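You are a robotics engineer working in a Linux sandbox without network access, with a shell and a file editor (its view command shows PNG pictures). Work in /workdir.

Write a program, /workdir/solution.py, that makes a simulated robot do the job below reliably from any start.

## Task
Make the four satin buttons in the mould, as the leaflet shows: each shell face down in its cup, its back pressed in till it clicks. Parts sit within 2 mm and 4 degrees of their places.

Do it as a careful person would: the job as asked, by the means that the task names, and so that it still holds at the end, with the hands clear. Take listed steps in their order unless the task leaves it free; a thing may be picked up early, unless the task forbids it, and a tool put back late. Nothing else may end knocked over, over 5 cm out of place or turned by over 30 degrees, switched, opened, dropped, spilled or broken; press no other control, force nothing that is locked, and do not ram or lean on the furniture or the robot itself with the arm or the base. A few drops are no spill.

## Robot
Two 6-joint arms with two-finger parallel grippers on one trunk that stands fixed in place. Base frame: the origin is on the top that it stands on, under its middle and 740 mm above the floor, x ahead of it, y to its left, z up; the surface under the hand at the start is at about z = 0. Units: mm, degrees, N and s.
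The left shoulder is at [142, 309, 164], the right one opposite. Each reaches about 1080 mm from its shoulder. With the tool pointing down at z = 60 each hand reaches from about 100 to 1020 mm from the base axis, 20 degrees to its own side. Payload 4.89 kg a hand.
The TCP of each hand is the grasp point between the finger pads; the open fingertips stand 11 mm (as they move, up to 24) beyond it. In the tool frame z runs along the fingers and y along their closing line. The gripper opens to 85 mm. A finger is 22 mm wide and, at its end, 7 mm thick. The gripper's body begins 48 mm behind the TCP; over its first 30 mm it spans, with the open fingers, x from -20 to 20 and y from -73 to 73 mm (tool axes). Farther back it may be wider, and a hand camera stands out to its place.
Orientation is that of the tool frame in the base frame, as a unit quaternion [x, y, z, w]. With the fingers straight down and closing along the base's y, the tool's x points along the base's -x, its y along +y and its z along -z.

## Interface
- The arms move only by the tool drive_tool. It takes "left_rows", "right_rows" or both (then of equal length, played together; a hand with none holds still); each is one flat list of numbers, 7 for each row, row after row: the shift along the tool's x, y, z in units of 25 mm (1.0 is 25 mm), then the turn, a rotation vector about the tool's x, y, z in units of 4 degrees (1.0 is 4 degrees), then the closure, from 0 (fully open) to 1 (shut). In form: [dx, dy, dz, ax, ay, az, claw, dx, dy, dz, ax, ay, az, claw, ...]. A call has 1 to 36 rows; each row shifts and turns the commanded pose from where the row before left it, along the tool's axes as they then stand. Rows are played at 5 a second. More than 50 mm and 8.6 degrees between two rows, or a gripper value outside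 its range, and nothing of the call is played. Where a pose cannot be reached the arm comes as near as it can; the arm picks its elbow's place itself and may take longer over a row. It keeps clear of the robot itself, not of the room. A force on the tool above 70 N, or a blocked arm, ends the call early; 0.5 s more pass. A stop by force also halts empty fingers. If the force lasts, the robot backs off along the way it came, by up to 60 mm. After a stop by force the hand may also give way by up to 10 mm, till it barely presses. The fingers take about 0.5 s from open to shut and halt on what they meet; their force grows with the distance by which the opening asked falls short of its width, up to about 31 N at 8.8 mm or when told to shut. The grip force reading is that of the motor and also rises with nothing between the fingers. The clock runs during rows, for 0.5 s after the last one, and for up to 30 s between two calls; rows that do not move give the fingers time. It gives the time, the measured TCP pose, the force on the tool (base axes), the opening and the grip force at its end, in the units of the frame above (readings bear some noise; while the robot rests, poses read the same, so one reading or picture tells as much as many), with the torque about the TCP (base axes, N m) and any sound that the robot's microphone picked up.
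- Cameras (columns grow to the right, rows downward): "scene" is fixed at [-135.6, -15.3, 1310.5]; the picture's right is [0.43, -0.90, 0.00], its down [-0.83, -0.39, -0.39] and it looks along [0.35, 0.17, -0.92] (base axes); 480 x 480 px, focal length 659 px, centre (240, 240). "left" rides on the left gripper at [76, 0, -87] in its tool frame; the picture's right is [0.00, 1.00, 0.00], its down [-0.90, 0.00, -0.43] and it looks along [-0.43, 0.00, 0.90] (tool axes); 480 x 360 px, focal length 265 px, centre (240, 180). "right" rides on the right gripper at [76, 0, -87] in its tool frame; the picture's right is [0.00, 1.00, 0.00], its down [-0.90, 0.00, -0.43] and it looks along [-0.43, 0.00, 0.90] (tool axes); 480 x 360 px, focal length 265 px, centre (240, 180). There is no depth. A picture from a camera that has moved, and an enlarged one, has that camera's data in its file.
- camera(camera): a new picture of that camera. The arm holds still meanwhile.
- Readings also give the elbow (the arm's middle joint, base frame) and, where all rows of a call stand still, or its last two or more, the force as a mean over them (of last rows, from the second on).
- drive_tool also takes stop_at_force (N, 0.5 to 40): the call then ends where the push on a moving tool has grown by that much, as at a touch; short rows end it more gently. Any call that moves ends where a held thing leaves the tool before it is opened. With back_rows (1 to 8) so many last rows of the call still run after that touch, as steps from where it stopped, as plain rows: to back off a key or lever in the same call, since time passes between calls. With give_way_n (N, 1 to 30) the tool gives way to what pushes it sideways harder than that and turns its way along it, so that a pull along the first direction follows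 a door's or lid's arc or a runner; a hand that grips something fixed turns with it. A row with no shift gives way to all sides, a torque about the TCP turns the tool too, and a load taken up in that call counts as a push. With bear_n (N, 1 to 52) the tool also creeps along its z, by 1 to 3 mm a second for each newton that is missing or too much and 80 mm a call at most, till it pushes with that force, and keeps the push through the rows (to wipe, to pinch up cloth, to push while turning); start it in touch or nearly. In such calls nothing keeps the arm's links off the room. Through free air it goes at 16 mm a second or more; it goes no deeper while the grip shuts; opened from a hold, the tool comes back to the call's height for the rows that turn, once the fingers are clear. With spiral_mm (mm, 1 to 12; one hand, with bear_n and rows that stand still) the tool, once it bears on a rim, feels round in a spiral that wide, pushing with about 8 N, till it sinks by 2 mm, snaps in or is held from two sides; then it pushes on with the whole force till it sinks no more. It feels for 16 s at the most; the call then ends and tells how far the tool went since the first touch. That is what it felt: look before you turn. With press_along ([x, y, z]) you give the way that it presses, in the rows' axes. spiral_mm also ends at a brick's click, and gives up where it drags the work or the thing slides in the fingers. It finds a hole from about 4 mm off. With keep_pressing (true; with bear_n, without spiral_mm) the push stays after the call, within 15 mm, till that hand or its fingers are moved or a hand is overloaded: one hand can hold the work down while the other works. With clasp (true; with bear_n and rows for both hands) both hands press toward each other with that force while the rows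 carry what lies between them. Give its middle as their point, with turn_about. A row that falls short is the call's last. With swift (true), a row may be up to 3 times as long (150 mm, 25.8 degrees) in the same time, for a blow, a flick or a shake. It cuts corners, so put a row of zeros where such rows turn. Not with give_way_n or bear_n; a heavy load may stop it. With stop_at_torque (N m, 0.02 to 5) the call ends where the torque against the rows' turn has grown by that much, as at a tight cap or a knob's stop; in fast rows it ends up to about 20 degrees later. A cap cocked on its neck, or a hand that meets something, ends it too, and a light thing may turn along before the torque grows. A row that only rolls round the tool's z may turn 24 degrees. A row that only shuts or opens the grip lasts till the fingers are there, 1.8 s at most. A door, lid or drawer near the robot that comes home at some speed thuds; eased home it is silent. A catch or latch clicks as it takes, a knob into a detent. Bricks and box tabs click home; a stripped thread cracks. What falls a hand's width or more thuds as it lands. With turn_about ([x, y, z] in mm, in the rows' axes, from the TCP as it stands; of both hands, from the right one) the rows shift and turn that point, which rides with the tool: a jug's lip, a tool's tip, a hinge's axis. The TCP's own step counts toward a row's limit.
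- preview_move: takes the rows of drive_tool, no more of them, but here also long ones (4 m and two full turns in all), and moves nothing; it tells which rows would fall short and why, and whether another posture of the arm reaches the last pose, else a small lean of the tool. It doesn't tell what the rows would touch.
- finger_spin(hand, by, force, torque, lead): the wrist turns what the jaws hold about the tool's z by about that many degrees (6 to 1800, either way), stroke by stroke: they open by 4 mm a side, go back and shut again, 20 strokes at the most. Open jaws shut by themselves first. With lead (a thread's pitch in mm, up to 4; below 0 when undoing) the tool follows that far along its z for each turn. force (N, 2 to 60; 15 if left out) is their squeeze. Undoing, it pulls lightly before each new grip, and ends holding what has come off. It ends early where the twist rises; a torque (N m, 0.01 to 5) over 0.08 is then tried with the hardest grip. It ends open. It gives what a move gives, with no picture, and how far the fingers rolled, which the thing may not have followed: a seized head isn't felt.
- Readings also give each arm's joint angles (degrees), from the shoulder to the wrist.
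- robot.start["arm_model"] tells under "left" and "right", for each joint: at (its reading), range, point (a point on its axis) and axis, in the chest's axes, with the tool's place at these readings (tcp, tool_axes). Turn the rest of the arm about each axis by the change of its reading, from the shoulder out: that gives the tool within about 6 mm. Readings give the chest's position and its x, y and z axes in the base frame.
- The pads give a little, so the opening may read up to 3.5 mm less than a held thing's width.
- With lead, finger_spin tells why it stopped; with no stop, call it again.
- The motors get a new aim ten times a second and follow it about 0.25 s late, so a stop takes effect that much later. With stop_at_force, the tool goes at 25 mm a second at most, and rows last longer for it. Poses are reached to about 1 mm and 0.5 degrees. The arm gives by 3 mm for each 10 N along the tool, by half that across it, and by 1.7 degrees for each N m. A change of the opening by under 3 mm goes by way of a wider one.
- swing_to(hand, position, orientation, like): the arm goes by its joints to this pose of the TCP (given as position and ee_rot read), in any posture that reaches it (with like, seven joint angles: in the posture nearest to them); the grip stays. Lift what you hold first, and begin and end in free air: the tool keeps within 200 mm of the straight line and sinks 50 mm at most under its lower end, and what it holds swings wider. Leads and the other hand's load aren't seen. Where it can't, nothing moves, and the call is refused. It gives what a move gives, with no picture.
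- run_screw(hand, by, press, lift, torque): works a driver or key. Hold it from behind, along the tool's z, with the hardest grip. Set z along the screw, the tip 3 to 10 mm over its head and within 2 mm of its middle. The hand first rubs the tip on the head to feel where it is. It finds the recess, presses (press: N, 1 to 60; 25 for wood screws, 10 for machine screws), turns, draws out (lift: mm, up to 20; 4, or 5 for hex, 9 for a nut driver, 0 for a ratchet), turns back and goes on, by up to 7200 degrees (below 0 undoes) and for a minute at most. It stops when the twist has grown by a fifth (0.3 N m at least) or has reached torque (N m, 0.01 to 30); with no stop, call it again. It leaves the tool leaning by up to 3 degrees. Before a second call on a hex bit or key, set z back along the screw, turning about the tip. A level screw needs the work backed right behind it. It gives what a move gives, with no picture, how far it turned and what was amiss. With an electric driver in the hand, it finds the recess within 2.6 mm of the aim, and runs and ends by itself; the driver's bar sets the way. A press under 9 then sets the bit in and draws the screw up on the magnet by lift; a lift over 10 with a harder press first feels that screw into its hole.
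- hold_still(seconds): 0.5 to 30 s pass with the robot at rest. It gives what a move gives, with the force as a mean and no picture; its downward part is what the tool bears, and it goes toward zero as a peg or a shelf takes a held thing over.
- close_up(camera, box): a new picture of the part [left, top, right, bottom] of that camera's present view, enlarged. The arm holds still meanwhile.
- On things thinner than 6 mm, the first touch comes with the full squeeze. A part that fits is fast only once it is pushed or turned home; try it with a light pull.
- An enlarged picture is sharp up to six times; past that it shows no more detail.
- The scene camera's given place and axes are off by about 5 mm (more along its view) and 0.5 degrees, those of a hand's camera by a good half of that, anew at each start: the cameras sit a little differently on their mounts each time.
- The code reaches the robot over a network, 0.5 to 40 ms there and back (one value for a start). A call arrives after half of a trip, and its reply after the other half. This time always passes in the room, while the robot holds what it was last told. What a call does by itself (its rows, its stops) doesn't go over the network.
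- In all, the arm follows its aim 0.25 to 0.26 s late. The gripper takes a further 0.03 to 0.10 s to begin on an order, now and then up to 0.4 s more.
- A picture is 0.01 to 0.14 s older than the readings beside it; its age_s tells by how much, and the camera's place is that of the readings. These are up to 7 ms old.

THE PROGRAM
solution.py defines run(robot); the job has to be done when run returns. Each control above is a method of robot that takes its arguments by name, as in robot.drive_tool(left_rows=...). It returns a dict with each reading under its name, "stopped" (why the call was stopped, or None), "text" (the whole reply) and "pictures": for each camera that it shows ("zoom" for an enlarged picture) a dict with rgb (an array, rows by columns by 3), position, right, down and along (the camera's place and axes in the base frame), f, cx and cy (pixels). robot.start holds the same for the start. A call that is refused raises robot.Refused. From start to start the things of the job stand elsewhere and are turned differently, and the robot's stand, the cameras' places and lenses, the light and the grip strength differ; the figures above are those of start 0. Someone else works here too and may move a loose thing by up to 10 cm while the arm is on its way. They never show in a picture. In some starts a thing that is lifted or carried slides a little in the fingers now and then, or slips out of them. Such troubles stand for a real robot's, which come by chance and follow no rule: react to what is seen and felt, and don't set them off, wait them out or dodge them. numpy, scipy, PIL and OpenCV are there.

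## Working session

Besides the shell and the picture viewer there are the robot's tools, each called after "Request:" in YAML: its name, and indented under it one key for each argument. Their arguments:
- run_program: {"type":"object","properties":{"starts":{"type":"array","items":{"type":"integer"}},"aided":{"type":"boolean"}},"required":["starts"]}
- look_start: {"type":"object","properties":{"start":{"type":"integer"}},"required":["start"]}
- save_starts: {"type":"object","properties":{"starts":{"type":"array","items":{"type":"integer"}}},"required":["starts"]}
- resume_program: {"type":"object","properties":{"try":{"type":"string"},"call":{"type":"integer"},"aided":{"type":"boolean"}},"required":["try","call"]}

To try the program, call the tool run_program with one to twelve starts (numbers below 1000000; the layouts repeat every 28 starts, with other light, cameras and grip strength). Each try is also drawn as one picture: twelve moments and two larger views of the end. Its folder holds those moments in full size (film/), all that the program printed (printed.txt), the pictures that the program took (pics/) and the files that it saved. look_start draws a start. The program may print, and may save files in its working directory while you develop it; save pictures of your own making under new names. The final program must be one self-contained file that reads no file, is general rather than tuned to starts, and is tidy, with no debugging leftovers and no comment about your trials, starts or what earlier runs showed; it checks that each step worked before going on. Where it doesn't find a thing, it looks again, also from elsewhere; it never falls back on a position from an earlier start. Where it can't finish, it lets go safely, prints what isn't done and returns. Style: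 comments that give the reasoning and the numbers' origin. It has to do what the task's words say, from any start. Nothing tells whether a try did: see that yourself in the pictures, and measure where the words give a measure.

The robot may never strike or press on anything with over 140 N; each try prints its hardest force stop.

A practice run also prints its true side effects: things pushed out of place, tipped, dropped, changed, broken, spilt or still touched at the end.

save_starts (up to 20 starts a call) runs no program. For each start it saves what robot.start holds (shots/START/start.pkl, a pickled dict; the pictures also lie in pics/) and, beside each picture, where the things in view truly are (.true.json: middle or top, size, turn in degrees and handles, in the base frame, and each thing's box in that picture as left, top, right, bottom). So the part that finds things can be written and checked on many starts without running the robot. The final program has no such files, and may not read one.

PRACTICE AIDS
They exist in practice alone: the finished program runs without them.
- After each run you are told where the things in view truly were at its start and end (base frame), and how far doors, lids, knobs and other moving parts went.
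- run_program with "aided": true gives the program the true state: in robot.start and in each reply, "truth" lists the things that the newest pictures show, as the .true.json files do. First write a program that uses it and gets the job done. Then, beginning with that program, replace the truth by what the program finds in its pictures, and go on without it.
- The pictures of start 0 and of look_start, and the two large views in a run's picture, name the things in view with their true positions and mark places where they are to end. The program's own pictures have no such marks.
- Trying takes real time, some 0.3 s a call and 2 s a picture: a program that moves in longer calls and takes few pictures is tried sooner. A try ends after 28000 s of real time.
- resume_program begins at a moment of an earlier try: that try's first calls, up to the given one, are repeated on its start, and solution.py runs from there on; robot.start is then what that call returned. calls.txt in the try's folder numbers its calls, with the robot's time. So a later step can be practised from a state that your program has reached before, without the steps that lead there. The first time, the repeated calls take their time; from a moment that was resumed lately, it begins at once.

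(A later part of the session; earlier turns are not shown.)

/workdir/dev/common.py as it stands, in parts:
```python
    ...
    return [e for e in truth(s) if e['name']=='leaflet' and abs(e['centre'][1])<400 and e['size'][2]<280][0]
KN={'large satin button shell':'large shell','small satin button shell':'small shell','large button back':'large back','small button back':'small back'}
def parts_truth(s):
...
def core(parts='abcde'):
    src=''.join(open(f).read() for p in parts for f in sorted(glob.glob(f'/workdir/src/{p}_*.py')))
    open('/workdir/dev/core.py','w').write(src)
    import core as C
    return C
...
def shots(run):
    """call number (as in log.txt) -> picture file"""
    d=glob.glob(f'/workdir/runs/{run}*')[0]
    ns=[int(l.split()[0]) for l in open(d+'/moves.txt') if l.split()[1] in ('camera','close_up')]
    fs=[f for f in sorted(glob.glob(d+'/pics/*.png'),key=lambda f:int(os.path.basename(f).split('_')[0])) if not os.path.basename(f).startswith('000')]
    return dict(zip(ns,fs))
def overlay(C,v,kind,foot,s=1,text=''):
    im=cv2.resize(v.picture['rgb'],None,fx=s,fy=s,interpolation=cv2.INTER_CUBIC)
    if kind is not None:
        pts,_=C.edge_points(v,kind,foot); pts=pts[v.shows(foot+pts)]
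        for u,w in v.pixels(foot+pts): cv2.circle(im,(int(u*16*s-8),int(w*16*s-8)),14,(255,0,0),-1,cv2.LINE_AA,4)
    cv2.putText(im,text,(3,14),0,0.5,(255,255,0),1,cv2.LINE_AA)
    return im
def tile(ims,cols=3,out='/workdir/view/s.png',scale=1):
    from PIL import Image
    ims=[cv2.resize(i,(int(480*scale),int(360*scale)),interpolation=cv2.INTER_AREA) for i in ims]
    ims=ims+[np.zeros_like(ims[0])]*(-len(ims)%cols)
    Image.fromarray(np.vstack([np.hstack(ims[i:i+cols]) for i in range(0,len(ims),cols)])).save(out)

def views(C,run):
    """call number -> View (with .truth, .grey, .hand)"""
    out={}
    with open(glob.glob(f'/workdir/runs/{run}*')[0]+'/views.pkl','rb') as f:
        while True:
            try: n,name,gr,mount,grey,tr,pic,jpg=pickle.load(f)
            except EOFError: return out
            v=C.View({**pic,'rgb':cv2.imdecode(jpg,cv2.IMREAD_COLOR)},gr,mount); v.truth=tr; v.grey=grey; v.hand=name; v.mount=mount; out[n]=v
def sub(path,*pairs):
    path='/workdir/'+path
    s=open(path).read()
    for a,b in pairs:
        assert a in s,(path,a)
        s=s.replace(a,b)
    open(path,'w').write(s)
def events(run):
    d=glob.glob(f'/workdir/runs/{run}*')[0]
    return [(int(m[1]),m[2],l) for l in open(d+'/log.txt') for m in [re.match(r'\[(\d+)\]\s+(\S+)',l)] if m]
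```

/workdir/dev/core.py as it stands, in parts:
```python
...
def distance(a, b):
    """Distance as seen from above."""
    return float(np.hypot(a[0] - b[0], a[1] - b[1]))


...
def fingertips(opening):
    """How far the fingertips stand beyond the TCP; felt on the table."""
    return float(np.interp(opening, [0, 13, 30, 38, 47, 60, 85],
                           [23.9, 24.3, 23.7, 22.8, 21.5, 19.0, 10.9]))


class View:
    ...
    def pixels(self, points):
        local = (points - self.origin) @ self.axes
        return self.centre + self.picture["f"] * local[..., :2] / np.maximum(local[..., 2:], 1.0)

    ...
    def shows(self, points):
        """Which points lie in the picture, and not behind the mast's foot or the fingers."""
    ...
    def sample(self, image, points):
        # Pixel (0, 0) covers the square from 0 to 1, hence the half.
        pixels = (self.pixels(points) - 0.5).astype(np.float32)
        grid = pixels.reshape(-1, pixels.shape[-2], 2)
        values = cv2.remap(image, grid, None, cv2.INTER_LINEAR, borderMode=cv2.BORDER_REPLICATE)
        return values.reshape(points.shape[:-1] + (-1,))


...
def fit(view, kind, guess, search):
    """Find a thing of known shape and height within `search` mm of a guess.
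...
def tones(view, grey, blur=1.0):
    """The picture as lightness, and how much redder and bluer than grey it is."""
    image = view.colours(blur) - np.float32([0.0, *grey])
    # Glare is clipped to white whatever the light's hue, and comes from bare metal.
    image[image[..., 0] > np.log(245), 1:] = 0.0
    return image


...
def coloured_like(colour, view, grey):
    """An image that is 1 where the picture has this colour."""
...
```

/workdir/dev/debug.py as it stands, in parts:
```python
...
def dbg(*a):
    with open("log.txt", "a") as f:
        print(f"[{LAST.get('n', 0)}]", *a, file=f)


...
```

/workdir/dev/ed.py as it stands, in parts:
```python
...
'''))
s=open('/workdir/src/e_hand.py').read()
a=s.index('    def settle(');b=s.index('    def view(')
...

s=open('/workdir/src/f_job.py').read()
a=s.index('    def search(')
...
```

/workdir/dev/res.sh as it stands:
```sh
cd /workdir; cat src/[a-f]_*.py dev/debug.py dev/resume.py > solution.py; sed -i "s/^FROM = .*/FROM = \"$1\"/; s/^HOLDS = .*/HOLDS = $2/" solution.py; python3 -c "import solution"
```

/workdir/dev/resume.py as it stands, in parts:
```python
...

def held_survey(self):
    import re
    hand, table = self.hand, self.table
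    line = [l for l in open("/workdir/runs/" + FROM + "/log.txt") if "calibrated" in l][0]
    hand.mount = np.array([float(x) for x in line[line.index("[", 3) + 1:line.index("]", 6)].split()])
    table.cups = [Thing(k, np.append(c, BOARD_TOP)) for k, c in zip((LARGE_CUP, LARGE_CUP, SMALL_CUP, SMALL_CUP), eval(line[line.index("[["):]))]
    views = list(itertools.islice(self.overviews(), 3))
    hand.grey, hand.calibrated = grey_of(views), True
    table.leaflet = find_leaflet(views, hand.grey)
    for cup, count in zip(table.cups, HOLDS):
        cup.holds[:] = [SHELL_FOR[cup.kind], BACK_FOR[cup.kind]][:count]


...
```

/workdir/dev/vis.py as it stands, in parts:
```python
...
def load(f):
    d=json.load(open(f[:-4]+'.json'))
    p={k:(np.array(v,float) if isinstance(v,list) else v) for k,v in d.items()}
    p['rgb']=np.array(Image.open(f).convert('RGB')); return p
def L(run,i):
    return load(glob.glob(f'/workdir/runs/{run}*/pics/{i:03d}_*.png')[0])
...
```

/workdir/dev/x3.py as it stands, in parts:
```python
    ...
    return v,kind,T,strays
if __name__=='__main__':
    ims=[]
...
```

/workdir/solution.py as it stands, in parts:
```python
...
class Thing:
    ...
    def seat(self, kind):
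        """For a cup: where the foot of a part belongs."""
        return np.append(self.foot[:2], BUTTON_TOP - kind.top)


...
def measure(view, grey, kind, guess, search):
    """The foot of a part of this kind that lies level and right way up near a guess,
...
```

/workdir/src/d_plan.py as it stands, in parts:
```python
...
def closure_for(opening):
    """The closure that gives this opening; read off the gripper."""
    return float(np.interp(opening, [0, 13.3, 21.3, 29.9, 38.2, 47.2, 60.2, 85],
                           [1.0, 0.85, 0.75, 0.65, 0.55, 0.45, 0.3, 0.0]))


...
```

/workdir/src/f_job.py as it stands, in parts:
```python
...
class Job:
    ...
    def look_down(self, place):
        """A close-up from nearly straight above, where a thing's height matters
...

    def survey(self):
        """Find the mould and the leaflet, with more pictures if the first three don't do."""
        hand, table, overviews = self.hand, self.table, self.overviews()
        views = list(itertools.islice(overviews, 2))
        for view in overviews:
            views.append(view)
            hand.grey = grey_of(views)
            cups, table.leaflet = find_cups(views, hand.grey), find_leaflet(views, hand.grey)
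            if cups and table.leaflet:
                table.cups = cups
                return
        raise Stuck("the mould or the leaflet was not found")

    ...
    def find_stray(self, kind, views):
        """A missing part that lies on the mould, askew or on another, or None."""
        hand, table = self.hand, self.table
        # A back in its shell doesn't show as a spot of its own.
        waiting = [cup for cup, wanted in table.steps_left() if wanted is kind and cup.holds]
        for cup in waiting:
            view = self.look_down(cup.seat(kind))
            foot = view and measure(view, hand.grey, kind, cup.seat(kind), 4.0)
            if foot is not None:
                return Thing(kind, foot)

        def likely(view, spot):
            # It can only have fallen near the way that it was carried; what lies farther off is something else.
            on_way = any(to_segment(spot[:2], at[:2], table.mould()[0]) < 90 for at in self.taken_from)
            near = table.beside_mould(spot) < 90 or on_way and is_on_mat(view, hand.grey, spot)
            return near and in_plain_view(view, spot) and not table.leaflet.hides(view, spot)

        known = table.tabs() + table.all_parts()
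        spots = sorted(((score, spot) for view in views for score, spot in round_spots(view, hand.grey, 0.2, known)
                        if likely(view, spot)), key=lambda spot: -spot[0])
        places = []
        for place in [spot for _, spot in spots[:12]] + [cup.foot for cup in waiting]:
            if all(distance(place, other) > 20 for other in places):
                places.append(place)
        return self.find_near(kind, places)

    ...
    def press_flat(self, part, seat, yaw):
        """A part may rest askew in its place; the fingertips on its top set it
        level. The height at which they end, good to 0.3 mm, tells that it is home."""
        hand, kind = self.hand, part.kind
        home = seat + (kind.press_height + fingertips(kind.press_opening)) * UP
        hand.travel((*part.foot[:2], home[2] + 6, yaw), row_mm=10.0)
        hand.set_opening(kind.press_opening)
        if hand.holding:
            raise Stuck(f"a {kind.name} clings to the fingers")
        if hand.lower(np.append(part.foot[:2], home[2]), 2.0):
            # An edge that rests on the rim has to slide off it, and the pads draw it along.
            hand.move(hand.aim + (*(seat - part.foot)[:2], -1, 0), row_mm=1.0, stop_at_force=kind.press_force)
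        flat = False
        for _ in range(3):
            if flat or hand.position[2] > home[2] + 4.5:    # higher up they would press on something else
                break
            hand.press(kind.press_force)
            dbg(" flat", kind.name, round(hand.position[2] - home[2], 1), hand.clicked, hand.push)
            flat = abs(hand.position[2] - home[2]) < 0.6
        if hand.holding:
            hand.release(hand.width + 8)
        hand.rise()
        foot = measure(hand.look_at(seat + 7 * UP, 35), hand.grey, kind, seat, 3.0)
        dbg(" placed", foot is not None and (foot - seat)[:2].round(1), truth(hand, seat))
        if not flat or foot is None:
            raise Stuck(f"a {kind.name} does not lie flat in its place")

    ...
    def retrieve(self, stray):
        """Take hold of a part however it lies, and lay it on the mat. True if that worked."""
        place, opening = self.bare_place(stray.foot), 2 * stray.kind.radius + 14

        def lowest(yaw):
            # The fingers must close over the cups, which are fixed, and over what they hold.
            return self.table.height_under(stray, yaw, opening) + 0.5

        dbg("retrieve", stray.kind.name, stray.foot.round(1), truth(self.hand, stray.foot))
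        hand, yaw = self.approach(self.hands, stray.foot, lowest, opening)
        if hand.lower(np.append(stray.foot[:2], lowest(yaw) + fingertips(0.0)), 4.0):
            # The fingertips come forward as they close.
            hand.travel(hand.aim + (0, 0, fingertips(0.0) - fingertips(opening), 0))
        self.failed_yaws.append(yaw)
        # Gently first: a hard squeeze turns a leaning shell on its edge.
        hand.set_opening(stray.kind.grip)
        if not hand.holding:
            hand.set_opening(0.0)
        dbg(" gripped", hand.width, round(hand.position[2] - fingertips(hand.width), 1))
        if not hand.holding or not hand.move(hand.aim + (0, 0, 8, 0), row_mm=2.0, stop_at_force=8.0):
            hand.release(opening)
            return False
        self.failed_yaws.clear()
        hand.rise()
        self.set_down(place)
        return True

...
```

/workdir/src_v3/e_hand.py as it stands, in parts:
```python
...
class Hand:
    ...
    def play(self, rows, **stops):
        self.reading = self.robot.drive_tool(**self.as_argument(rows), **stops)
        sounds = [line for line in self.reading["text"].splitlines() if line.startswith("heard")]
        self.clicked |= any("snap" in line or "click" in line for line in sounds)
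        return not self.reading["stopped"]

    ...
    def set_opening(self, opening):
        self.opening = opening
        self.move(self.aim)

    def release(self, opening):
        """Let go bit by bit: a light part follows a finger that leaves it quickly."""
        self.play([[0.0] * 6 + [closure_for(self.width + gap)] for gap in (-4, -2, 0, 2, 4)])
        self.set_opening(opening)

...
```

```bash
cd /workdir; sed 's/satin button//g; s/largen/large/g; s/smalln/small/g' runs/052_start121/log.txt | grep -v "^\[[0-9]*\] spot.*None \[\]" | awk -F'[][]' '$2<815' | grep -v "spot.*\(small\|back\)" | cut -c1-170 | head -60; python3 - <<'E'
import sys; sys.path.insert(0,'dev')
from common import *
C=core()
V=views(C,'052_start117')
ims=[]
for n in sorted(V):
    if 690<=n<=704 or 886<=n<=889:
        v=V[n]; k=C.SMALL_BACK if n<800 else C.SMALL_SHELL; seat=np.array([310.1,-16.2,29-k.top])
        foot,share=C.fit(v,k,seat,3.0)
        im=C.coloured_like(k.colour,v,v.grey); ring=foot+(k.radius-1.3)*C.SPOKES+k.top*C.UP; sh=v.shows(ring)
        col=v.sample(im,ring)[sh].mean(); t=v.sample(C.tones(v,v.grey),ring)[sh]
        print(n,foot.round(1),round(share,2),round(col,2),np.median(t,0).round(2),v.grey.round(2),v.hand)
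        ims.append(overlay(C,v,k,foot,text=str(n)))
tile(ims,2,scale=0.9)
E
```

```text
[25] calibrated 16 0.09 [-5.9000e-01 -3.0950e+01 -1.1316e+02  4.0000e-02 -1.3000e-01  3.0000e-02] [[310.3, 160.2], [310.2, 96.1], [310.0, 38.0], [309.8, -16.0]]
[30] spot False 0.93 [ 310. -110.] ('large shell', array([ 309., -111.,    0.])) [('large shell', [308.0, -111.0, 6.0], 0)]
[34] spot False 0.92 [252. 382.] ('large shell', array([250.9, 378.3,   0. ])) [('large shell', [248.0, 378.0, 6.0], 0)]
[36] pick large shell [ 309. -111.    0.]
[38]  approach right 91
[39]  seen ('large shell', array([ 308.8, -111.6,    0. ])) [('large shell', [308.0, -111.0, 6.0], 0)]
[41]  seen ('large shell', array([ 308.7, -112. ,    0. ])) [('large shell', [308.0, -111.0, 6.0], 0)]
[53] DROP large shell path [([1.0, -72.0, 27.0], 16)]
[54] TROUBLE drop [309.7 159.7 105.3  91.5] 34.1 [('large shell', [311.0, 88.0, 27.0], 16)]
[66] spot False 0.92 [250. 380.] ('large shell', array([249.9, 377.8,   0. ])) [('large shell', [248.0, 378.0, 6.0], 0)]
[90] match large shell [312.  90.  26.] (0.9340810179710388, array([311. ,  87.5,  26. ]))
[93] match large shell [311.  88.  26.] (0.9346103668212891, array([311.        ,  87.66666667,  26.        ]))
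[96] retrieve large shell [311.   87.7  26. ] [('large shell', [311.0, 88.0, 27.0], 16)]
[98]  approach right 182
[107]  gripped 19.8 28.7
[111]  approach right 183
[135]  set down [225.09809408  74.5766392    0.        ] [('large shell', [223.0, 80.0, 48.0], 67)]
[158] spot True 0.93 [248. 378.] ('large shell', array([248.8, 378.3,   0. ])) [('large shell', [248.0, 378.0, 6.0], 0)]
[199] match large shell [358. 188.  10.] (0.042109087109565735, array([357.74265829, 187.90341198,  10.        ]))
[202] match large shell [274. 100.  10.] (0.02149602584540844, array([274., 100.,  10.]))
[205] match large shell [290. -50.  10.] (0.15069307386875153, array([294.36538462, -48.74038462,  10.        ]))
[208] match large shell [274. 170.  10.] (0.01776469498872757, array([274., 170.,  10.]))
[211] match large shell [206. 116.  10.] (0.0030277050100266933, array([206., 116.,  10.]))
[214] match large shell [286. 190.  26.] (0.0320734977722168, array([285.96148814, 190.12575634,  26.        ]))
[217] match large shell [338. -46.  10.] (0.1953922063112259, array([331.53927813, -49.23142251,  10.        ]))
[241] spot True 0.92 [248. 378.] ('large shell', array([248.9, 378.1,   0. ])) [('large shell', [248.0, 378.0, 6.0], 0)]
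[281] match large shell [358. 188.  10.] (0.04569501429796219, array([357.70487868, 187.89788219,  10.        ]))
[284] match large shell [274. 110.  10.] (0.022273501381278038, array([274.04579842, 109.95997722,  10.        ]))
[287] match large shell [282. 194.  10.] (0.02620287425816059, array([282., 194.,  10.]))
[290] match large shell [202. 136.  10.] (0.00036147376522421837, array([202., 136.,  10.]))
[293] match large shell [288. -50.  10.] (0.14132654666900635, array([294.01186944, -49.1231454 ,  10.        ]))
[296] match large shell [278.  90.  26.] (0.019942915067076683, array([277.99309617,  89.9958577 ,  26.        ]))
[296] pick large shell [248.9 378.1   0. ]
[298]  approach right 181
[299]  seen ('large shell', array([248.8, 378.4,   0. ])) [('large shell', [248.0, 378.0, 6.0], 0), ('large shell', [247.0, 384.0, 51.0], 68)]
[301]  seen None [('large shell', [248.0, 382.0, 11.0], 29), ('large shell', [249.0, 388.0, 25.0], 66)]
[305] match large shell [249. 378.  10.] (0.9590489268302917, array([249.06902136, 378.02025578,  10.        ]))
[308] match large shell [249. 378.  10.] (0.9591474533081055, array([249.06902136, 377.85358912,  10.        ]))
[311] retrieve large shell [249.1 377.9  10. ] [('large shell', [248.0, 378.0, 5.0], 0)]
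[313]  approach right 181
[322]  gripped 0.0 31.9
[325] draw large shell [249.1 377.9  10. ] [('large shell', [248.0, 378.0, 5.0], 0)]
[327]  approach right 157
[343]  drawn [284. 377.  76.] [('large shell', [279.0, 383.0, 6.0], 0), ('large shell', [278.0, 378.0, 15.0], 11)]
[344] TROUBLE a large shell did not lie ready where it had been seen [284.  377.3  75.9 157.2] 0.0 [('large shell', [278.0, 378.0, 15.0], 11)]
[360] spot False 0.93 [280. 382.] ('large shell', array([278.8, 380.6,   0. ])) [('large shell', [279.0, 383.0, 6.0], 0), ('large shell', [278.0, 378.0, 15.0], 11)]
[382] match large shell [360. 188.  10.] (0.04754016920924187, array([359.64816889, 187.95096941,  10.        ]))
[385] match large shell [272. 160.  10.] (0.041872963309288025, array([272.07587097, 159.97548387,  10.        ]))
[388] match large shell [274. 108.  10.] (0.019945209845900536, array([274., 108.,  10.]))
[391] match large shell [286. 192.  26.] (0.022058025002479553, array([286., 192.,  26.]))
[394] match large shell [208. 120.  10.] (0.017453337088227272, array([208., 120.,  10.]))
[397] match large shell [280. -44.  26.] (0.1351456344127655, array([296.12164948, -47.58762887,  26.        ]))
[417] spot True 0.93 [280. 382.] ('large shell', array([278.8, 380.8,   0. ])) [('large shell', [279.0, 383.0, 6.0], 0), ('large shell', [278.0, 378.0, 15.0], 11)]
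[455] match large shell [358. 190.  10.] (0.04069357365369797, array([357.78531833, 190.08382328,  10.        ]))
[458] match large shell [286. 190.  26.] (0.03615108132362366, array([285.99314446, 190.0365904 ,  26.        ]))
[461] match large shell [284. -50.  10.] (0.15362922847270966, array([295.21886121, -49.22064057,  10.        ]))
[464] match large shell [274. 168.  10.] (0.02789369598031044, array([273.99667181, 167.99902589,  10.        ]))
[467] match large shell [274. 102.  10.] (0.01769263856112957, array([274., 102.,  10.]))
[470] match large shell [206. 118.  10.] (0.000996932154521346, array([206., 118.,  10.]))
[492] spot True 0.92 [278. 382.] ('large shell', array([278.6, 380.5,   0. ])) [('large shell', [279.0, 383.0, 6.0], 0), ('large shell', [278.0, 378.0, 15.0], 11)]
692 [310.1 -16.5  25. ] 0.96 0.93 [ 4.79 -0.04  0.08] [ 0.06 -0.12] left
703 [310.  -16.2  25. ] 0.95 0.32 [ 4.52 -0.06  0.06] [ 0.06 -0.12] left
888 [307.8 -14.7  18. ] 0.36 0.21 [ 4.73 -0.04  0.05] [ 0.06 -0.12] left
889 [309.8 -16.2  18. ] 0.58 0.06 [ 4.41  0.   -0.04] [ 0.06 -0.12] left
```

View /workdir/view/s.png

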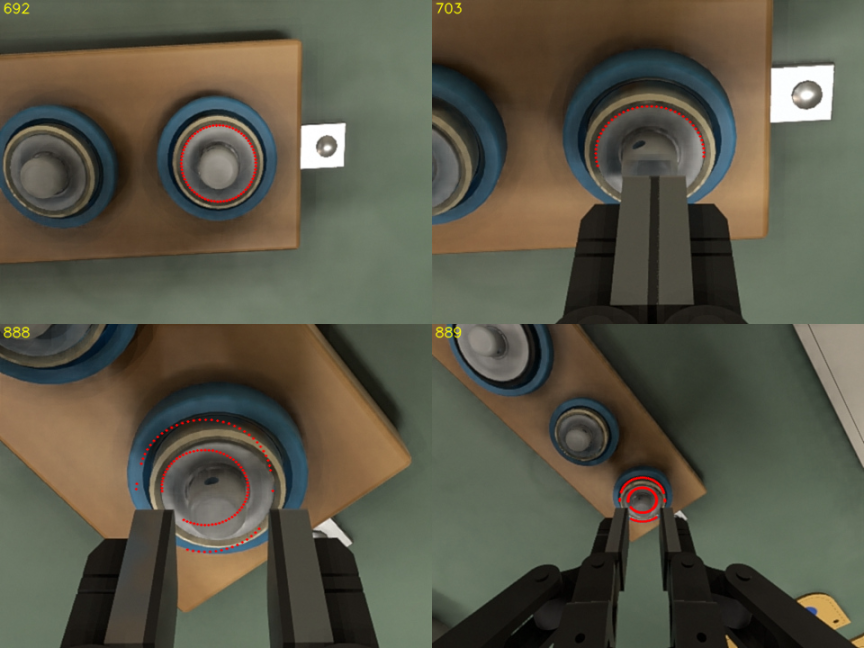

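```bash
cd /workdir; cat > dev/y1.py <<'E'
from common import *
C=core()
K={k.name:k for k in C.SHELLS+C.BACKS}
from multiprocessing import Pool
def one(d):
    run=os.path.basename(d); out=[]
    try: V=views(C,run)
    except Exception as e: return out
    for n,v in V.items():
        if v.grey is None or not v.truth or v.picture['f']<400: continue
        T=C.tones(v,v.grey); L,R,B=np.moveaxis(T,-1,0)
        neutral=(np.abs(R)<0.09)&(B>-0.3)&(B<0.15)
        if (~neutral).sum()<100: continue
        ref=np.median(L[~neutral])
        ps=[t for t in v.truth if t['name'] in KN and 'centre' in t]
        for t in ps:
            k=K[KN[t['name']]]; c=np.array(t['centre'],float)
            if t.get('tilt',0)>3: continue
            incup=abs(c[2]-(24 if k in C.SHELLS else 32))<0.6; onmat=c[2]<7.6
            if not(incup or onmat): continue
            foot=np.append(c[:2],29-k.top if incup else 0.)
            px=v.pixels(foot+k.top*C.UP)
            if np.abs(px-v.size/2).max()>90: continue
            covered=k in C.SHELLS and any(o is not t and C.distance(o['centre'],c)<10 for o in ps)
            f,share=C.fit(v,k,foot,2.0)
            if share<0.5: continue
            tests=[(k.name+(' cup' if incup else ' mat'),k,f)]
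            if k in C.SHELLS and incup and not covered:
                b=K[k.name.replace('shell','back')]; fb,sb=C.fit(v,b,np.append(c[:2],25.),3.0)
                if sb>0.5: tests.append(('NOBACK '+k.name,b,fb))
            for name,kk,ff in tests:
                ring=ff+(kk.radius-1.3)*C.SPOKES+kk.top*C.UP; sh=v.shows(ring)
                if sh.sum()<10: continue
                s=v.sample(T,ring)[sh]
                out.append((name,run,n,s[:,0]-ref,s[:,1],s[:,2]))
    return out
if __name__=='__main__':
    ds=[d for d in sorted(glob.glob('/workdir/runs/0[2-5]*')) if os.path.exists(d+'/views.pkl') and int(os.path.basename(d)[:3])>=28]
    print(len(ds))
    with Pool(4) as p: res=sum(p.map(one,ds),[])
    pickle.dump(res,open('/tmp/y1.pkl','wb'))
E
cd dev; nproc; timeout 560 python3 y1.py; python3 - <<'E'
import pickle,numpy as np
res=pickle.load(open('/tmp/y1.pkl','rb'))
for name in sorted({r[0] for r in res}):
    a=[r for r in res if r[0]==name]
    q=np.array([np.percentile(r[3],60 if 'large shell' not in name or 'NOBACK' in name else 40) for r in a])
    b=np.array([np.percentile(r[5],60 if 'back' in name or 'NOBACK' in name else 40) for r in a])
    nt=np.array([np.mean((abs(r[4])<.09)&(r[5]>-.3)&(r[5]<.15)) for r in a])
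    P=[0,1,5,50,95,99,100]
    print(f'{name:20s}',len(a),'L',np.percentile(q,P).round(2),'blue',np.percentile(b,[0,1,50,99,100]).round(2),'neutral',np.percentile(nt,[0,1,5]).round(2))
E
```

```text
2
75
NOBACK large shell   109 L [-0.99 -0.96 -0.64 -0.42 -0.22 -0.19 -0.18] blue [0.04 0.05 0.08 0.09 0.1 ] neutral [0.72 0.77 0.83]
NOBACK small shell   30 L [-0.21 -0.21 -0.17  0.24  0.43  0.44  0.44] blue [-0.12 -0.11 -0.06  0.02  0.03] neutral [1. 1. 1.]
large back cup       233 L [0.18 0.21 0.26 0.41 0.52 0.57 0.58] blue [0.05 0.05 0.07 0.08 0.08] neutral [1. 1. 1.]
large back mat       1145 L [0.28 0.33 0.38 0.46 0.53 0.57 0.63] blue [0.   0.03 0.06 0.08 0.08] neutral [0.75 1.   1.  ]
large shell cup      425 L [-1.27 -1.14 -1.04 -0.84 -0.64 -0.62 -0.53] blue [-0.01  0.    0.05  0.14  0.15] neutral [0.03 0.11 0.16]
large shell mat      689 L [-1.18 -1.06 -1.03 -0.75 -0.53 -0.35 -0.19] blue [-0.04 -0.03  0.01  0.06  0.07] neutral [0.21 0.65 0.75]
small back cup       211 L [-0.15 -0.03  0.09  0.34  0.49  0.54  0.6 ] blue [0.05 0.06 0.07 0.1  0.12] neutral [0.73 0.88 1.  ]
small back mat       1352 L [0.12 0.24 0.34 0.41 0.46 0.5  0.65] blue [0.01 0.04 0.07 0.08 0.08] neutral [0.46 1.   1.  ]
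small shell cup      407 L [-0.24 -0.07  0.07  0.35  0.51  0.55  0.58] blue [-0.15 -0.14 -0.11 -0.02  0.05] neutral [0.56 0.74 0.91]
small shell mat      1001 L [-0.03  0.19  0.31  0.44  0.54  0.57  0.63] blue [-0.18 -0.14 -0.12 -0.09 -0.07] neutral [0.96 1.   1.  ]
```

```bash
cd /workdir; python3 - <<'E'
import sys; sys.path.insert(0,'dev')
from common import *
res=pickle.load(open('/tmp/y1.pkl','rb'))
ev={}
def evs(run,n):
    if run not in ev: ev[run]=events(run)
    return [e for m,e,l in ev[run] if m==n]
import collections
vals=collections.defaultdict(list)
for name,run,n,L,R,B in res:
    nt=(abs(R)<.09)&(B>-.3)&(B<.15); dark=L<-.1
    m={'large shell':dark,'small shell':~dark&(B<-.04)}.get(name[:11],~dark&(B>=-.04))
    c=np.mean(nt&m); e=evs(run,n)
    if e and e[0] in('placed','seen','spot') or name.startswith('NOBACK'): vals[name,e[0] if e and not name.startswith('NOBACK') else ''].append(c)
for k,a in sorted(vals.items()): print(k,len(a),np.percentile(a,[0,1,5,50,95,100]).round(2))
E
```

```text
('NOBACK large shell', '') 109 [0.   0.   0.   0.2  0.29 0.34]
('NOBACK small shell', '') 30 [0.   0.   0.   0.29 0.45 0.6 ]
('large back cup', 'placed') 165 [0.92 0.94 1.   1.   1.   1.  ]
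('large back mat', 'seen') 298 [0.66 0.83 1.   1.   1.   1.  ]
('large back mat', 'spot') 847 [0.79 1.   1.   1.   1.   1.  ]
('large shell cup', 'placed') 160 [0.6  0.66 0.72 0.88 1.   1.  ]
('large shell cup', 'spot') 1 [0.61 0.61 0.61 0.61 0.61 0.61]
('large shell mat', 'seen') 391 [0.62 0.68 0.72 0.92 1.   1.  ]
('large shell mat', 'spot') 281 [0.21 0.48 0.61 1.   1.   1.  ]
('small back cup', 'placed') 152 [0.38 0.54 0.78 1.   1.   1.  ]
('small back mat', 'seen') 262 [0.44 0.77 0.86 1.   1.   1.  ]
('small back mat', 'spot') 1086 [0.6 1.  1.  1.  1.  1. ]
('small shell cup', 'placed') 186 [0.02 0.47 0.79 1.   1.   1.  ]
('small shell mat', 'seen') 361 [0.73 0.88 0.92 1.   1.   1.  ]
('small shell mat', 'spot') 597 [0.47 0.94 0.97 1.   1.   1.  ]
```

```bash
cd /workdir; python3 - <<'E'
import sys; sys.path.insert(0,'dev')
from common import *
sub('src/f_job.py',
('''            view = self.look_down(cup.seat(kind))
            foot = view and measure(view, hand.grey, kind, cup.seat(kind), 4.0)
''','''            foot = self.measure_from_above(kind, cup.seat(kind))
'''),
('''    def survey(self):
''','''    def measure_from_above(self, kind, guess):
        view = self.look_down(guess)
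        return view and measure(view, self.hand.grey, kind, guess, 4.0)

    def survey(self):
'''),
('''        if not flat or foot is None:
''','''        if flat and foot is None:
            foot = self.measure_from_above(kind, seat)      # there the hand doesn't shade it
        if not flat or foot is None:
'''))
for d in sorted(glob.glob('runs/0*')):
    if not os.path.exists(d+'/log.txt') or not os.path.exists(d+'/moves.txt'): continue
    L=open(d+'/log.txt').read()
    if 'DROP' in L or 'held_survey' in open(d+'/solution.py').read(): continue
    lines=L.split('\n')
    for i,l in enumerate(lines):
        if 'TROUBLE' in l and ('left the tool' in l or 'slipped' in l):
            pk=[x for x in lines[:i] if ' pick ' in x]
            print(d[5:],pk[-1].split('pick')[1][:32] if pk else '', '|', re.sub(r'.*(tool|fingers)','',l)[:150].replace('n back',' back'))
E
```

```text
017_start76  small shell [198.6 173.9   0. ] | ; the commanded pose is now the measured one
030_start92  small shell [308.8  -5.3   0. ] |  [308.4  -3.5  74.8 118. ] 25.1 [('large shell', [310.0, 196.0, 24.0], 0)]
034_start108  small back [139.1 -35.7   0. ] |  [138.9 -35.5  77.7  20.7] 0.4 []
034_start109  small back [203.5  60.1   0. ] |  [308.7 -15.7  76.3 143.8] 25.9 [('large shell', [310.0, 96.0, 24.0], 0), ('large shell', [310.0, 160.0, 24.0], 0), ('small shell', [308.0, -16.0, 55.
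```

```bash
cd /workdir; cat > dev/second.py <<'E'


plain_measure = measure


def measure(view, grey, kind, guess, search):
    foot = plain_measure(view, grey, kind, guess, search)
    if search == 4.0:
        dbg("second", kind.name, foot is not None and (foot - guess)[:2].round(1))
    return None if search == 3.0 else foot
E
cat src/[a-f]_*.py dev/debug.py dev/second.py > solution.py; python3 -c "import solution"
```

```text
(no output)
```

Request:
run_program:
  starts: [117,123,138]
  aided: true

```text
start 117: the program ran to its end; ended at 423 s after 403 calls; force stops 0; side effects: none; picture: runs/053_start117/film.png
truly, at the start (base frame, mm): large satin button shell middle [386.0, 76.0, 6.0], turned 55.0 degrees; large satin button shell middle [141.0, -76.0, 6.0], turned 47.0 degrees; small satin button shell middle [474.0, 282.0, 6.0], turned 142.0 degrees; small satin button shell middle [417.0, 234.0, 6.0], turned 36.0 degrees; large button back middle [223.0, 116.0, 7.0], turned 11.0 degrees; large button back middle [236.0, 218.0, 7.0], turned -152.0 degrees; small button back middle [208.0, -22.0, 7.0], turned 117.0 degrees; small button back middle [340.0, 285.0, 7.0], turned 96.0 degrees; leaflet middle [534.0, -29.0, 133.0], turned -88.0 degrees; gold cuff button middle [595.0, 585.0, 6.0], turned 90.0 degrees; black ostrich plume middle [526.0, 622.0, 6.0], turned 179.0 degrees; black ostrich plume middle [448.0, 622.0, 6.0], turned -178.0 degrees; white ostrich plume middle [378.0, 622.0, 6.0], turned 177.0 degrees; cloth weight middle [480.0, -365.0, 15.0], turned 90.0 degrees; flap template middle [300.0, -245.0, 11.0], turned -178.0 degrees
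truly, at the end (base frame, mm): large satin button shell middle [310.0, 96.0, 24.0], turned 62.0 degrees; large satin button shell middle [310.0, 160.0, 24.0], turned 46.0 degrees; small satin button shell middle [310.0, 38.0, 24.0], turned 164.0 degrees; small satin button shell middle [310.0, -16.0, 24.0], turned 39.0 degrees; large button back middle [310.0, 160.0, 32.0], turned 13.0 degrees; large button back middle [310.0, 96.0, 32.0], turned -152.0 degrees; small button back middle [310.0, -16.0, 32.0], turned 116.0 degrees; small button back middle [310.0, 38.0, 32.0], turned 99.0 degrees; leaflet middle [624.0, -635.0, 133.0], turned -90.0 degrees; cloth weight middle [480.0, -515.0, 15.0], turned 90.0 degrees; cloth weight middle [480.0, -440.0, 15.0], turned 90.0 degrees; cloth weight middle [480.0, -590.0, 15.0], turned 90.0 degrees; cloth weight middle [480.0, -365.0, 15.0], turned 90.0 degrees; leaflet middle [534.0, -29.0, 133.0], turned -88.0 degrees
Trouble: a large back did not lie ready where it had been seen
Four buttons are made.

start 123: the program ran to its end; ended at 399 s after 378 calls; force stops 0; side effects: none; picture: runs/053_start123/film.png
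truly, at the start (base frame, mm): large satin button shell middle [297.0, -106.0, 6.0], turned -168.0 degrees; large satin button shell middle [405.0, 81.0, 6.0], turned 78.0 degrees; small satin button shell middle [93.0, 167.0, 6.0], turned -32.0 degrees; small satin button shell middle [404.0, -107.0, 6.0], turned -91.0 degrees; large button back middle [200.0, 58.0, 7.0], turned 78.0 degrees; large button back middle [323.0, 319.0, 7.0], turned 174.0 degrees; small button back middle [86.0, -51.0, 7.0], turned -77.0 degrees; leaflet middle [553.0, 117.0, 133.0], turned -94.0 degrees; gold cuff button middle [595.0, 585.0, 6.0], turned 90.0 degrees; cloth weight middle [480.0, -365.0, 15.0], turned 90.0 degrees; black ostrich plume middle [526.0, 622.0, 6.0], turned 179.0 degrees; flap template middle [300.0, -245.0, 11.0], turned -178.0 degrees; black ostrich plume middle [448.0, 622.0, 6.0], turned -178.0 degrees; cloth weight middle [480.0, -440.0, 15.0], turned 90.0 degrees; collar template middle [315.0, -350.0, 11.0], turned 2.0 degrees
truly, at the end (base frame, mm): large satin button shell middle [310.0, 160.0, 24.0], turned -169.0 degrees; large satin button shell middle [310.0, 96.0, 24.0], turned 90.0 degrees; small satin button shell middle [310.0, -16.0, 24.0], turned -35.0 degrees; small satin button shell middle [310.0, 38.0, 24.0], turned -81.0 degrees; large button back middle [310.0, 160.0, 32.0], turned 80.0 degrees; large button back middle [310.0, 96.0, 32.0], turned 176.0 degrees; small button back middle [310.0, 38.0, 32.0], turned -76.0 degrees; small button back middle [310.0, -16.0, 32.0], turned 99.0 degrees; leaflet middle [553.0, 117.0, 133.0], turned -94.0 degrees
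Four buttons are made.

start 138: the program ran to its end; ended at 411 s after 379 calls; force stops 0; side effects: none; picture: runs/053_start138/film.png
truly, at the start (base frame, mm): large satin button shell middle [90.0, 68.0, 6.0], turned -137.0 degrees; large satin button shell middle [155.0, 257.0, 6.0], turned 67.0 degrees; small satin button shell middle [393.0, -91.0, 6.0], turned -162.0 degrees; small satin button shell middle [179.0, -11.0, 6.0], turned -91.0 degrees; large button back middle [217.0, -147.0, 7.0], turned 46.0 degrees; large button back middle [172.0, 105.0, 7.0], turned -30.0 degrees; small button back middle [130.0, -15.0, 7.0], turned -78.0 degrees; small button back middle [133.0, -113.0, 7.0], turned 66.0 degrees; leaflet middle [476.0, 188.0, 133.0], turned -86.0 degrees; cloth weight middle [480.0, -365.0, 15.0], turned 90.0 degrees; leaflet middle [624.0, -635.0, 133.0], turned -90.0 degrees; collar template middle [315.0, -350.0, 11.0], turned 2.0 degrees; flap template middle [300.0, -245.0, 11.0], turned -178.0 degrees
truly, at the end (base frame, mm): large satin button shell middle [310.0, 96.0, 24.0], turned -140.0 degrees; large satin button shell middle [310.0, 160.0, 24.0], turned 69.0 degrees; small satin button shell middle [310.0, -16.0, 24.0], turned -161.0 degrees; small satin button shell middle [310.0, 38.0, 24.0], turned -100.0 degrees; large button back middle [310.0, 96.0, 32.0], turned 43.0 degrees; large button back middle [310.0, 160.0, 32.0], turned -27.0 degrees; small button back middle [310.0, 38.0, 32.0], turned -82.0 degrees; small button back middle [310.0, -16.0, 32.0], turned 69.0 degrees; leaflet middle [476.0, 188.0, 133.0], turned -86.0 degrees
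Four buttons are made.
```

```bash
cd /workdir; for d in runs/053*; do echo $d $(grep -c second $d/log.txt) $(grep second $d/log.txt | grep -c False) $(grep -c snap $d/moves.txt); done; grep -h second runs/053*117/log.txt | tr '\n' ';'
```

```text
runs/053_start117 12 0 4
runs/053_start123 12 0 4
runs/053_start138 12 0 4
[70] second large shell [-0.3 -0.1];[103] second large shell [-0.4 -0. ];[153] second small shell [ 0.4 -0.1];[186] second small shell [-0.5  0.7];[222] second large back [ 0.3 -0.1];[275] second large back [-0.2 -0.1];[312] second small back [-0.7  0.3];[349] second small back [-0.4  0.3];[362] second large back [-0.3  0. ];[375] second large back [-0.3  0.1];[388] second small back [-0.1  0.6];[401] second small back [-0.5  0.5];
```

```bash
cd /workdir; grep -n "stopped" runs/052_start118/moves.txt | grep -v "as much as was asked" | cut -c1-260; N=$(grep "stopped" runs/052_start118/moves.txt | grep -v "as much as was asked\|left the tool" | head -1 | cut -d' ' -f1); awk -v n=$N '$1>=n-6 && $1<=n+2' runs/052_start118/moves.txt | cut -c1-130; awk -F'[][]' -v n=$N '$2>=n-16 && $2<=n+6' runs/052_start118/log.txt | cut -c1-200
```

```text
335:335 drive_tool 4 [224.1, 72.9, 60.1] [-0.1, 0.8, 0.5] 0.2 14.4 317.6 ['stopped in row 3 (right hand): the held thing left the tool; the commanded pose is now the measured one']
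1248:1248 drive_tool 3 [314.4, 7.0, 58.9] [-0.6, -1.0, 5.4] 14.1 25.7 1106.1 ['stops so far: 1, the hardest at 70 N', 'stopped in row 1 (right hand): the force on the tool passed its limit at 70 N (the readings are from after the stop); the commanded pose is n
1242 drive_tool 3 [313.9, 4.7, 72.0] [0.2, 0.1, 0.3] 37.9 0.0 1099.3 []
1243 drive_tool 3 [313.1, 5.6, 67.5] [0.3, 0.5, -0.3] 37.9 0.1 1100.4 []
1244 drive_tool 3 [313.6, 5.5, 63.4] [-0.2, 0.4, 0.3] 37.9 0.0 1101.6 []
1245 drive_tool 3 [313.5, 5.2, 58.9] [0.6, 0.4, -0.6] 37.9 0.1 1102.7 []
1246 drive_tool 3 [314.1, 5.6, 55.4] [-0.1, -0.3, 0.2] 37.9 0.0 1103.9 []
1247 drive_tool 3 [314.0, 5.7, 53.0] [-0.1, -0.4, 0.1] 37.9 0.1 1105.0 []
1248 drive_tool 3 [314.4, 7.0, 58.9] [-0.6, -1.0, 5.4] 14.1 25.7 1106.1 ['stops so far: 1, the hardest at 70 N', 'stopped in row 1
1249 drive_tool 7 [312.7, 6.7, 66.6] [1.4, -0.6, -0.2] 14.1 25.8 1108.1 ['stops so far: 1, the hardest at 70 N']
1250 drive_tool 3 [313.9, 6.8, 74.5] [0.5, 0.1, 0.6] 14.1 25.8 1109.2 ['stops so far: 1, the hardest at 70 N']
[1233] match small back [308.  -8.  26.] (0.6925884485244751, array([313.53333333,   5.86666667,  26.        ]))
[1236] match small back [314.   6.  26.] (0.7062484622001648, array([313.66666667,   5.4       ,  26.        ]))
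[1239] retrieve small back [313.7   5.4  26. ] [('small shell', [310.0, -16.0, 24.0], 0), ('smalln back', [314.0, 9.0, 28.0], 41)]
[1241]  approach right 182
[1248]  gripped 14.1 34.6
[1252]  approach right 183
```

```bash
cd /workdir; python3 - <<'E'
import sys; sys.path.insert(0,'dev')
from common import *
sub('src/e_hand.py',
('''    def release(self, opening):
''','''    def close_slowly(self, opening):
        """For a part that lies askew, and may wedge under the fingertips."""
        self.play([[0.0] * 6 + [closure_for(width)] for width in np.arange(self.opening, opening, -4.0)])
        self.set_opening(opening)

    def release(self, opening):
'''))
sub('src/f_job.py',
('''        hand.set_opening(stray.kind.grip)
        if not hand.holding:
            hand.set_opening(0.0)
''','''        hand.close_slowly(stray.kind.grip)
        if not hand.holding and hand.opening > 0:
            hand.close_slowly(0.0)
'''))
E
grep -n "TROUBLE drop" runs/052_start118/log.txt | tail -1 | cut -c1-30; sh dev/res.sh 052_start118 "(2,2,1,1)"
```

```text
393:[1195] TROUBLE drop [310.2
```

Request:
resume_program:
  try: "052_start118"
  call: 1195
  aided: true

```text
start 118: the program ran to its end; ended at 2082 s after 1175 calls; force stops 0; side effects: none; picture: runs/054_start118/film.png
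truly, at the start (base frame, mm): large satin button shell middle [222.0, 195.0, 6.0], turned -69.0 degrees; large satin button shell middle [199.0, 67.0, 6.0], turned 59.0 degrees; small satin button shell middle [238.0, 302.0, 6.0], turned 84.0 degrees; small satin button shell middle [380.0, 214.0, 6.0], turned 164.0 degrees; large button back middle [242.0, -62.0, 7.0], turned -44.0 degrees; large button back middle [348.0, 268.0, 7.0], turned -101.0 degrees; small button back middle [103.0, -31.0, 7.0], turned -93.0 degrees; small button back middle [347.0, -103.0, 7.0], turned -142.0 degrees; leaflet middle [534.0, 30.0, 133.0], turned -84.0 degrees; black ostrich plume middle [526.0, 622.0, 6.0], turned 179.0 degrees; black ostrich plume middle [448.0, 622.0, 6.0], turned -178.0 degrees; gold cuff button middle [595.0, 585.0, 6.0], turned 90.0 degrees; white ostrich plume middle [378.0, 622.0, 6.0], turned 177.0 degrees; flap template middle [300.0, -245.0, 11.0], turned -178.0 degrees; leaflet middle [691.0, 880.0, 149.0], turned -90.0 degrees
truly, at the end (base frame, mm): large satin button shell middle [310.0, 160.0, 24.0], turned -63.0 degrees; large satin button shell middle [310.0, 96.0, 24.0], turned 54.0 degrees; small satin button shell middle [310.0, 38.0, 24.0], turned 3.0 degrees; small satin button shell middle [310.0, -17.0, 24.0], turned 159.0 degrees; large button back middle [310.0, 160.0, 32.0], turned -43.0 degrees; large button back middle [310.0, 96.0, 32.0], turned -101.0 degrees; small button back middle [310.0, 38.0, 32.0], turned -94.0 degrees; small button back middle [234.0, 81.0, 9.0], turned 46.0 degrees; leaflet middle [534.0, 30.0, 133.0], turned -84.0 degrees
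Trouble: no small back was found
Trouble: a small back did not lie ready where it had been seen
Trouble: a small back did not lie ready where it had been seen
Trouble: no small back was found
Trouble: no small back was found
Trouble: the fingers met something beside a small back
Not done, because the fingers met something beside a small back. Still to go in: small back.
```

```bash
cd /workdir; grep "retrieve\|gripped\|draw\|set down\|TROUBLE" runs/054*/log.txt | cut -c1-170 | head -14; N=$(grep gripped runs/054*/log.txt | head -1 | sed 's/\[\([0-9]*\)\].*/\1/'); awk -v n=$N '$1>=n-3 && $1<=n+2' runs/054*/moves.txt | cut -c1-160
```

```text
[55] retrieve small back [313.8   5.9  26. ] [('small shell', [310.0, -16.0, 24.0], 0), ('smalln back', [314.0, 9.0, 28.0], 41)]
[65]  gripped 1.5 35.0
[68] draw small back [313.8   5.9  26. ] [('small shell', [310.0, -16.0, 24.0], 0), ('smalln back', [314.0, 9.0, 28.0], 41)]
[79]  drawn [349.   8.  76.] [('small shell', [310.0, 38.0, 24.0], 0), ('small shell', [310.0, -17.0, 24.0], 0), ('smalln back', [335.0, 18.0, 25.0], 123)]
[142] retrieve small back [333.6  16.8  26. ] [('smalln back', [335.0, 18.0, 25.0], 123)]
[152]  gripped 6.4 30.1
[172]  set down [225.18572178  34.15757185   0.        ] [('smalln back', [226.0, 37.0, 9.0], 123)]
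[246] retrieve small back [225.4  34.8  10. ] [('smalln back', [226.0, 37.0, 9.0], 123)]
[263]  gripped 20.6 0.3
[286]  set down [225.09512179  74.15746924   0.        ] [('smalln back', [225.0, 75.0, 9.0], 123)]
[321] TROUBLE no small back was found [311.7  34.9  74.7 184.5] 0.1 [('large shell', [310.0, 160.0, 24.0], 0), ('large shell', [310.0, 96.0, 24.0], 0), ('small shell', [3
[351] retrieve small back [223.6  72.4  10. ] [('smalln back', [225.0, 75.0, 9.0], 123)]
[369]  gripped 20.4 0.3
[392]  set down [225.18572178  34.15757185   0.        ] [('smalln back', [226.0, 36.0, 9.0], 123)]
62 drive_tool 3 [314.0, 6.4, 55.0] [0.6, 0.7, 0.5] 38.1 0.1 1121.3 []
63 drive_tool 3 [313.4, 5.8, 53.6] [0.6, 0.3, 1.1] 38.1 0.2 1122.5 []
64 drive_tool 10 [314.3, 9.0, 58.1] [-0.9, 8.4, 9.6] 2.7 11.2 1125.9 []
65 drive_tool 3 [314.8, 8.4, 58.9] [0.5, 7.3, 10.7] 1.5 9.9 1131.8 []
66 drive_tool 5 [314.2, 8.2, 57.5] [0.2, 5.5, 7.8] 7.2 2.2 1138.7 []
67 drive_tool 3 [314.0, 8.5, 57.1] [0.9, -0.6, 0.3] 38.5 0.0 1140.5 []
```

```bash
cd /workdir; ls; ls src dev; cat dev/final.sh; wc -l src/*.py; grep -n "close_slowly" -r src
```

```text
dev
final_v1.py
pics
runs
shots
solution.py
src
src_v1
src_v2
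src_v3
start0
view
dev:
build.sh
common.py
core.py
debug.py
drops.py
e1.py
e10.py
e11.py
e12.py
e13.py
e2.py
e3.py
e4.py
e5.py
e6.py
e7.py
e8.py
e9.py
ed.py
final.sh
lib0.py
lib1.py
m1.py
m2.py
m3.py
ov.py
r10.py
r9.py
res.sh
resume.py
second.py
sheet.py
stat.py
strays.pkl
t1.py
t2.py
t3.py
t4.py
t5.py
t6.py
t7.py
vis.py
x1.py
x10.py
x11.py
x12.py
x13.py
x14.py
x2.py
x3.py
x4.py
x5.py
x6.py
x7.py
x8.py
x9.py
y1.py

src:
a_head.py
b_view.py
c_find.py
d_plan.py
e_hand.py
f_job.py
cd /workdir; cat src/[a-f]_*.py | grep -v 'dbg(' | python3 -c "import sys; print(sys.stdin.read().rstrip())" > solution.py
python3 -c "import solution"; grep -n 'truth\|dbg' solution.py; awk 'length>120{print "long",NR,length}' solution.py; wc -l solution.py
  115 src/a_head.py
  129 src/b_view.py
  241 src/c_find.py
  216 src/d_plan.py
  151 src/e_hand.py
  483 src/f_job.py
 1335 total
src/f_job.py:361:        hand.close_slowly(stray.kind.grip)
src/f_job.py:363:            hand.close_slowly(0.0)
src/e_hand.py:103:    def close_slowly(self, opening):
```

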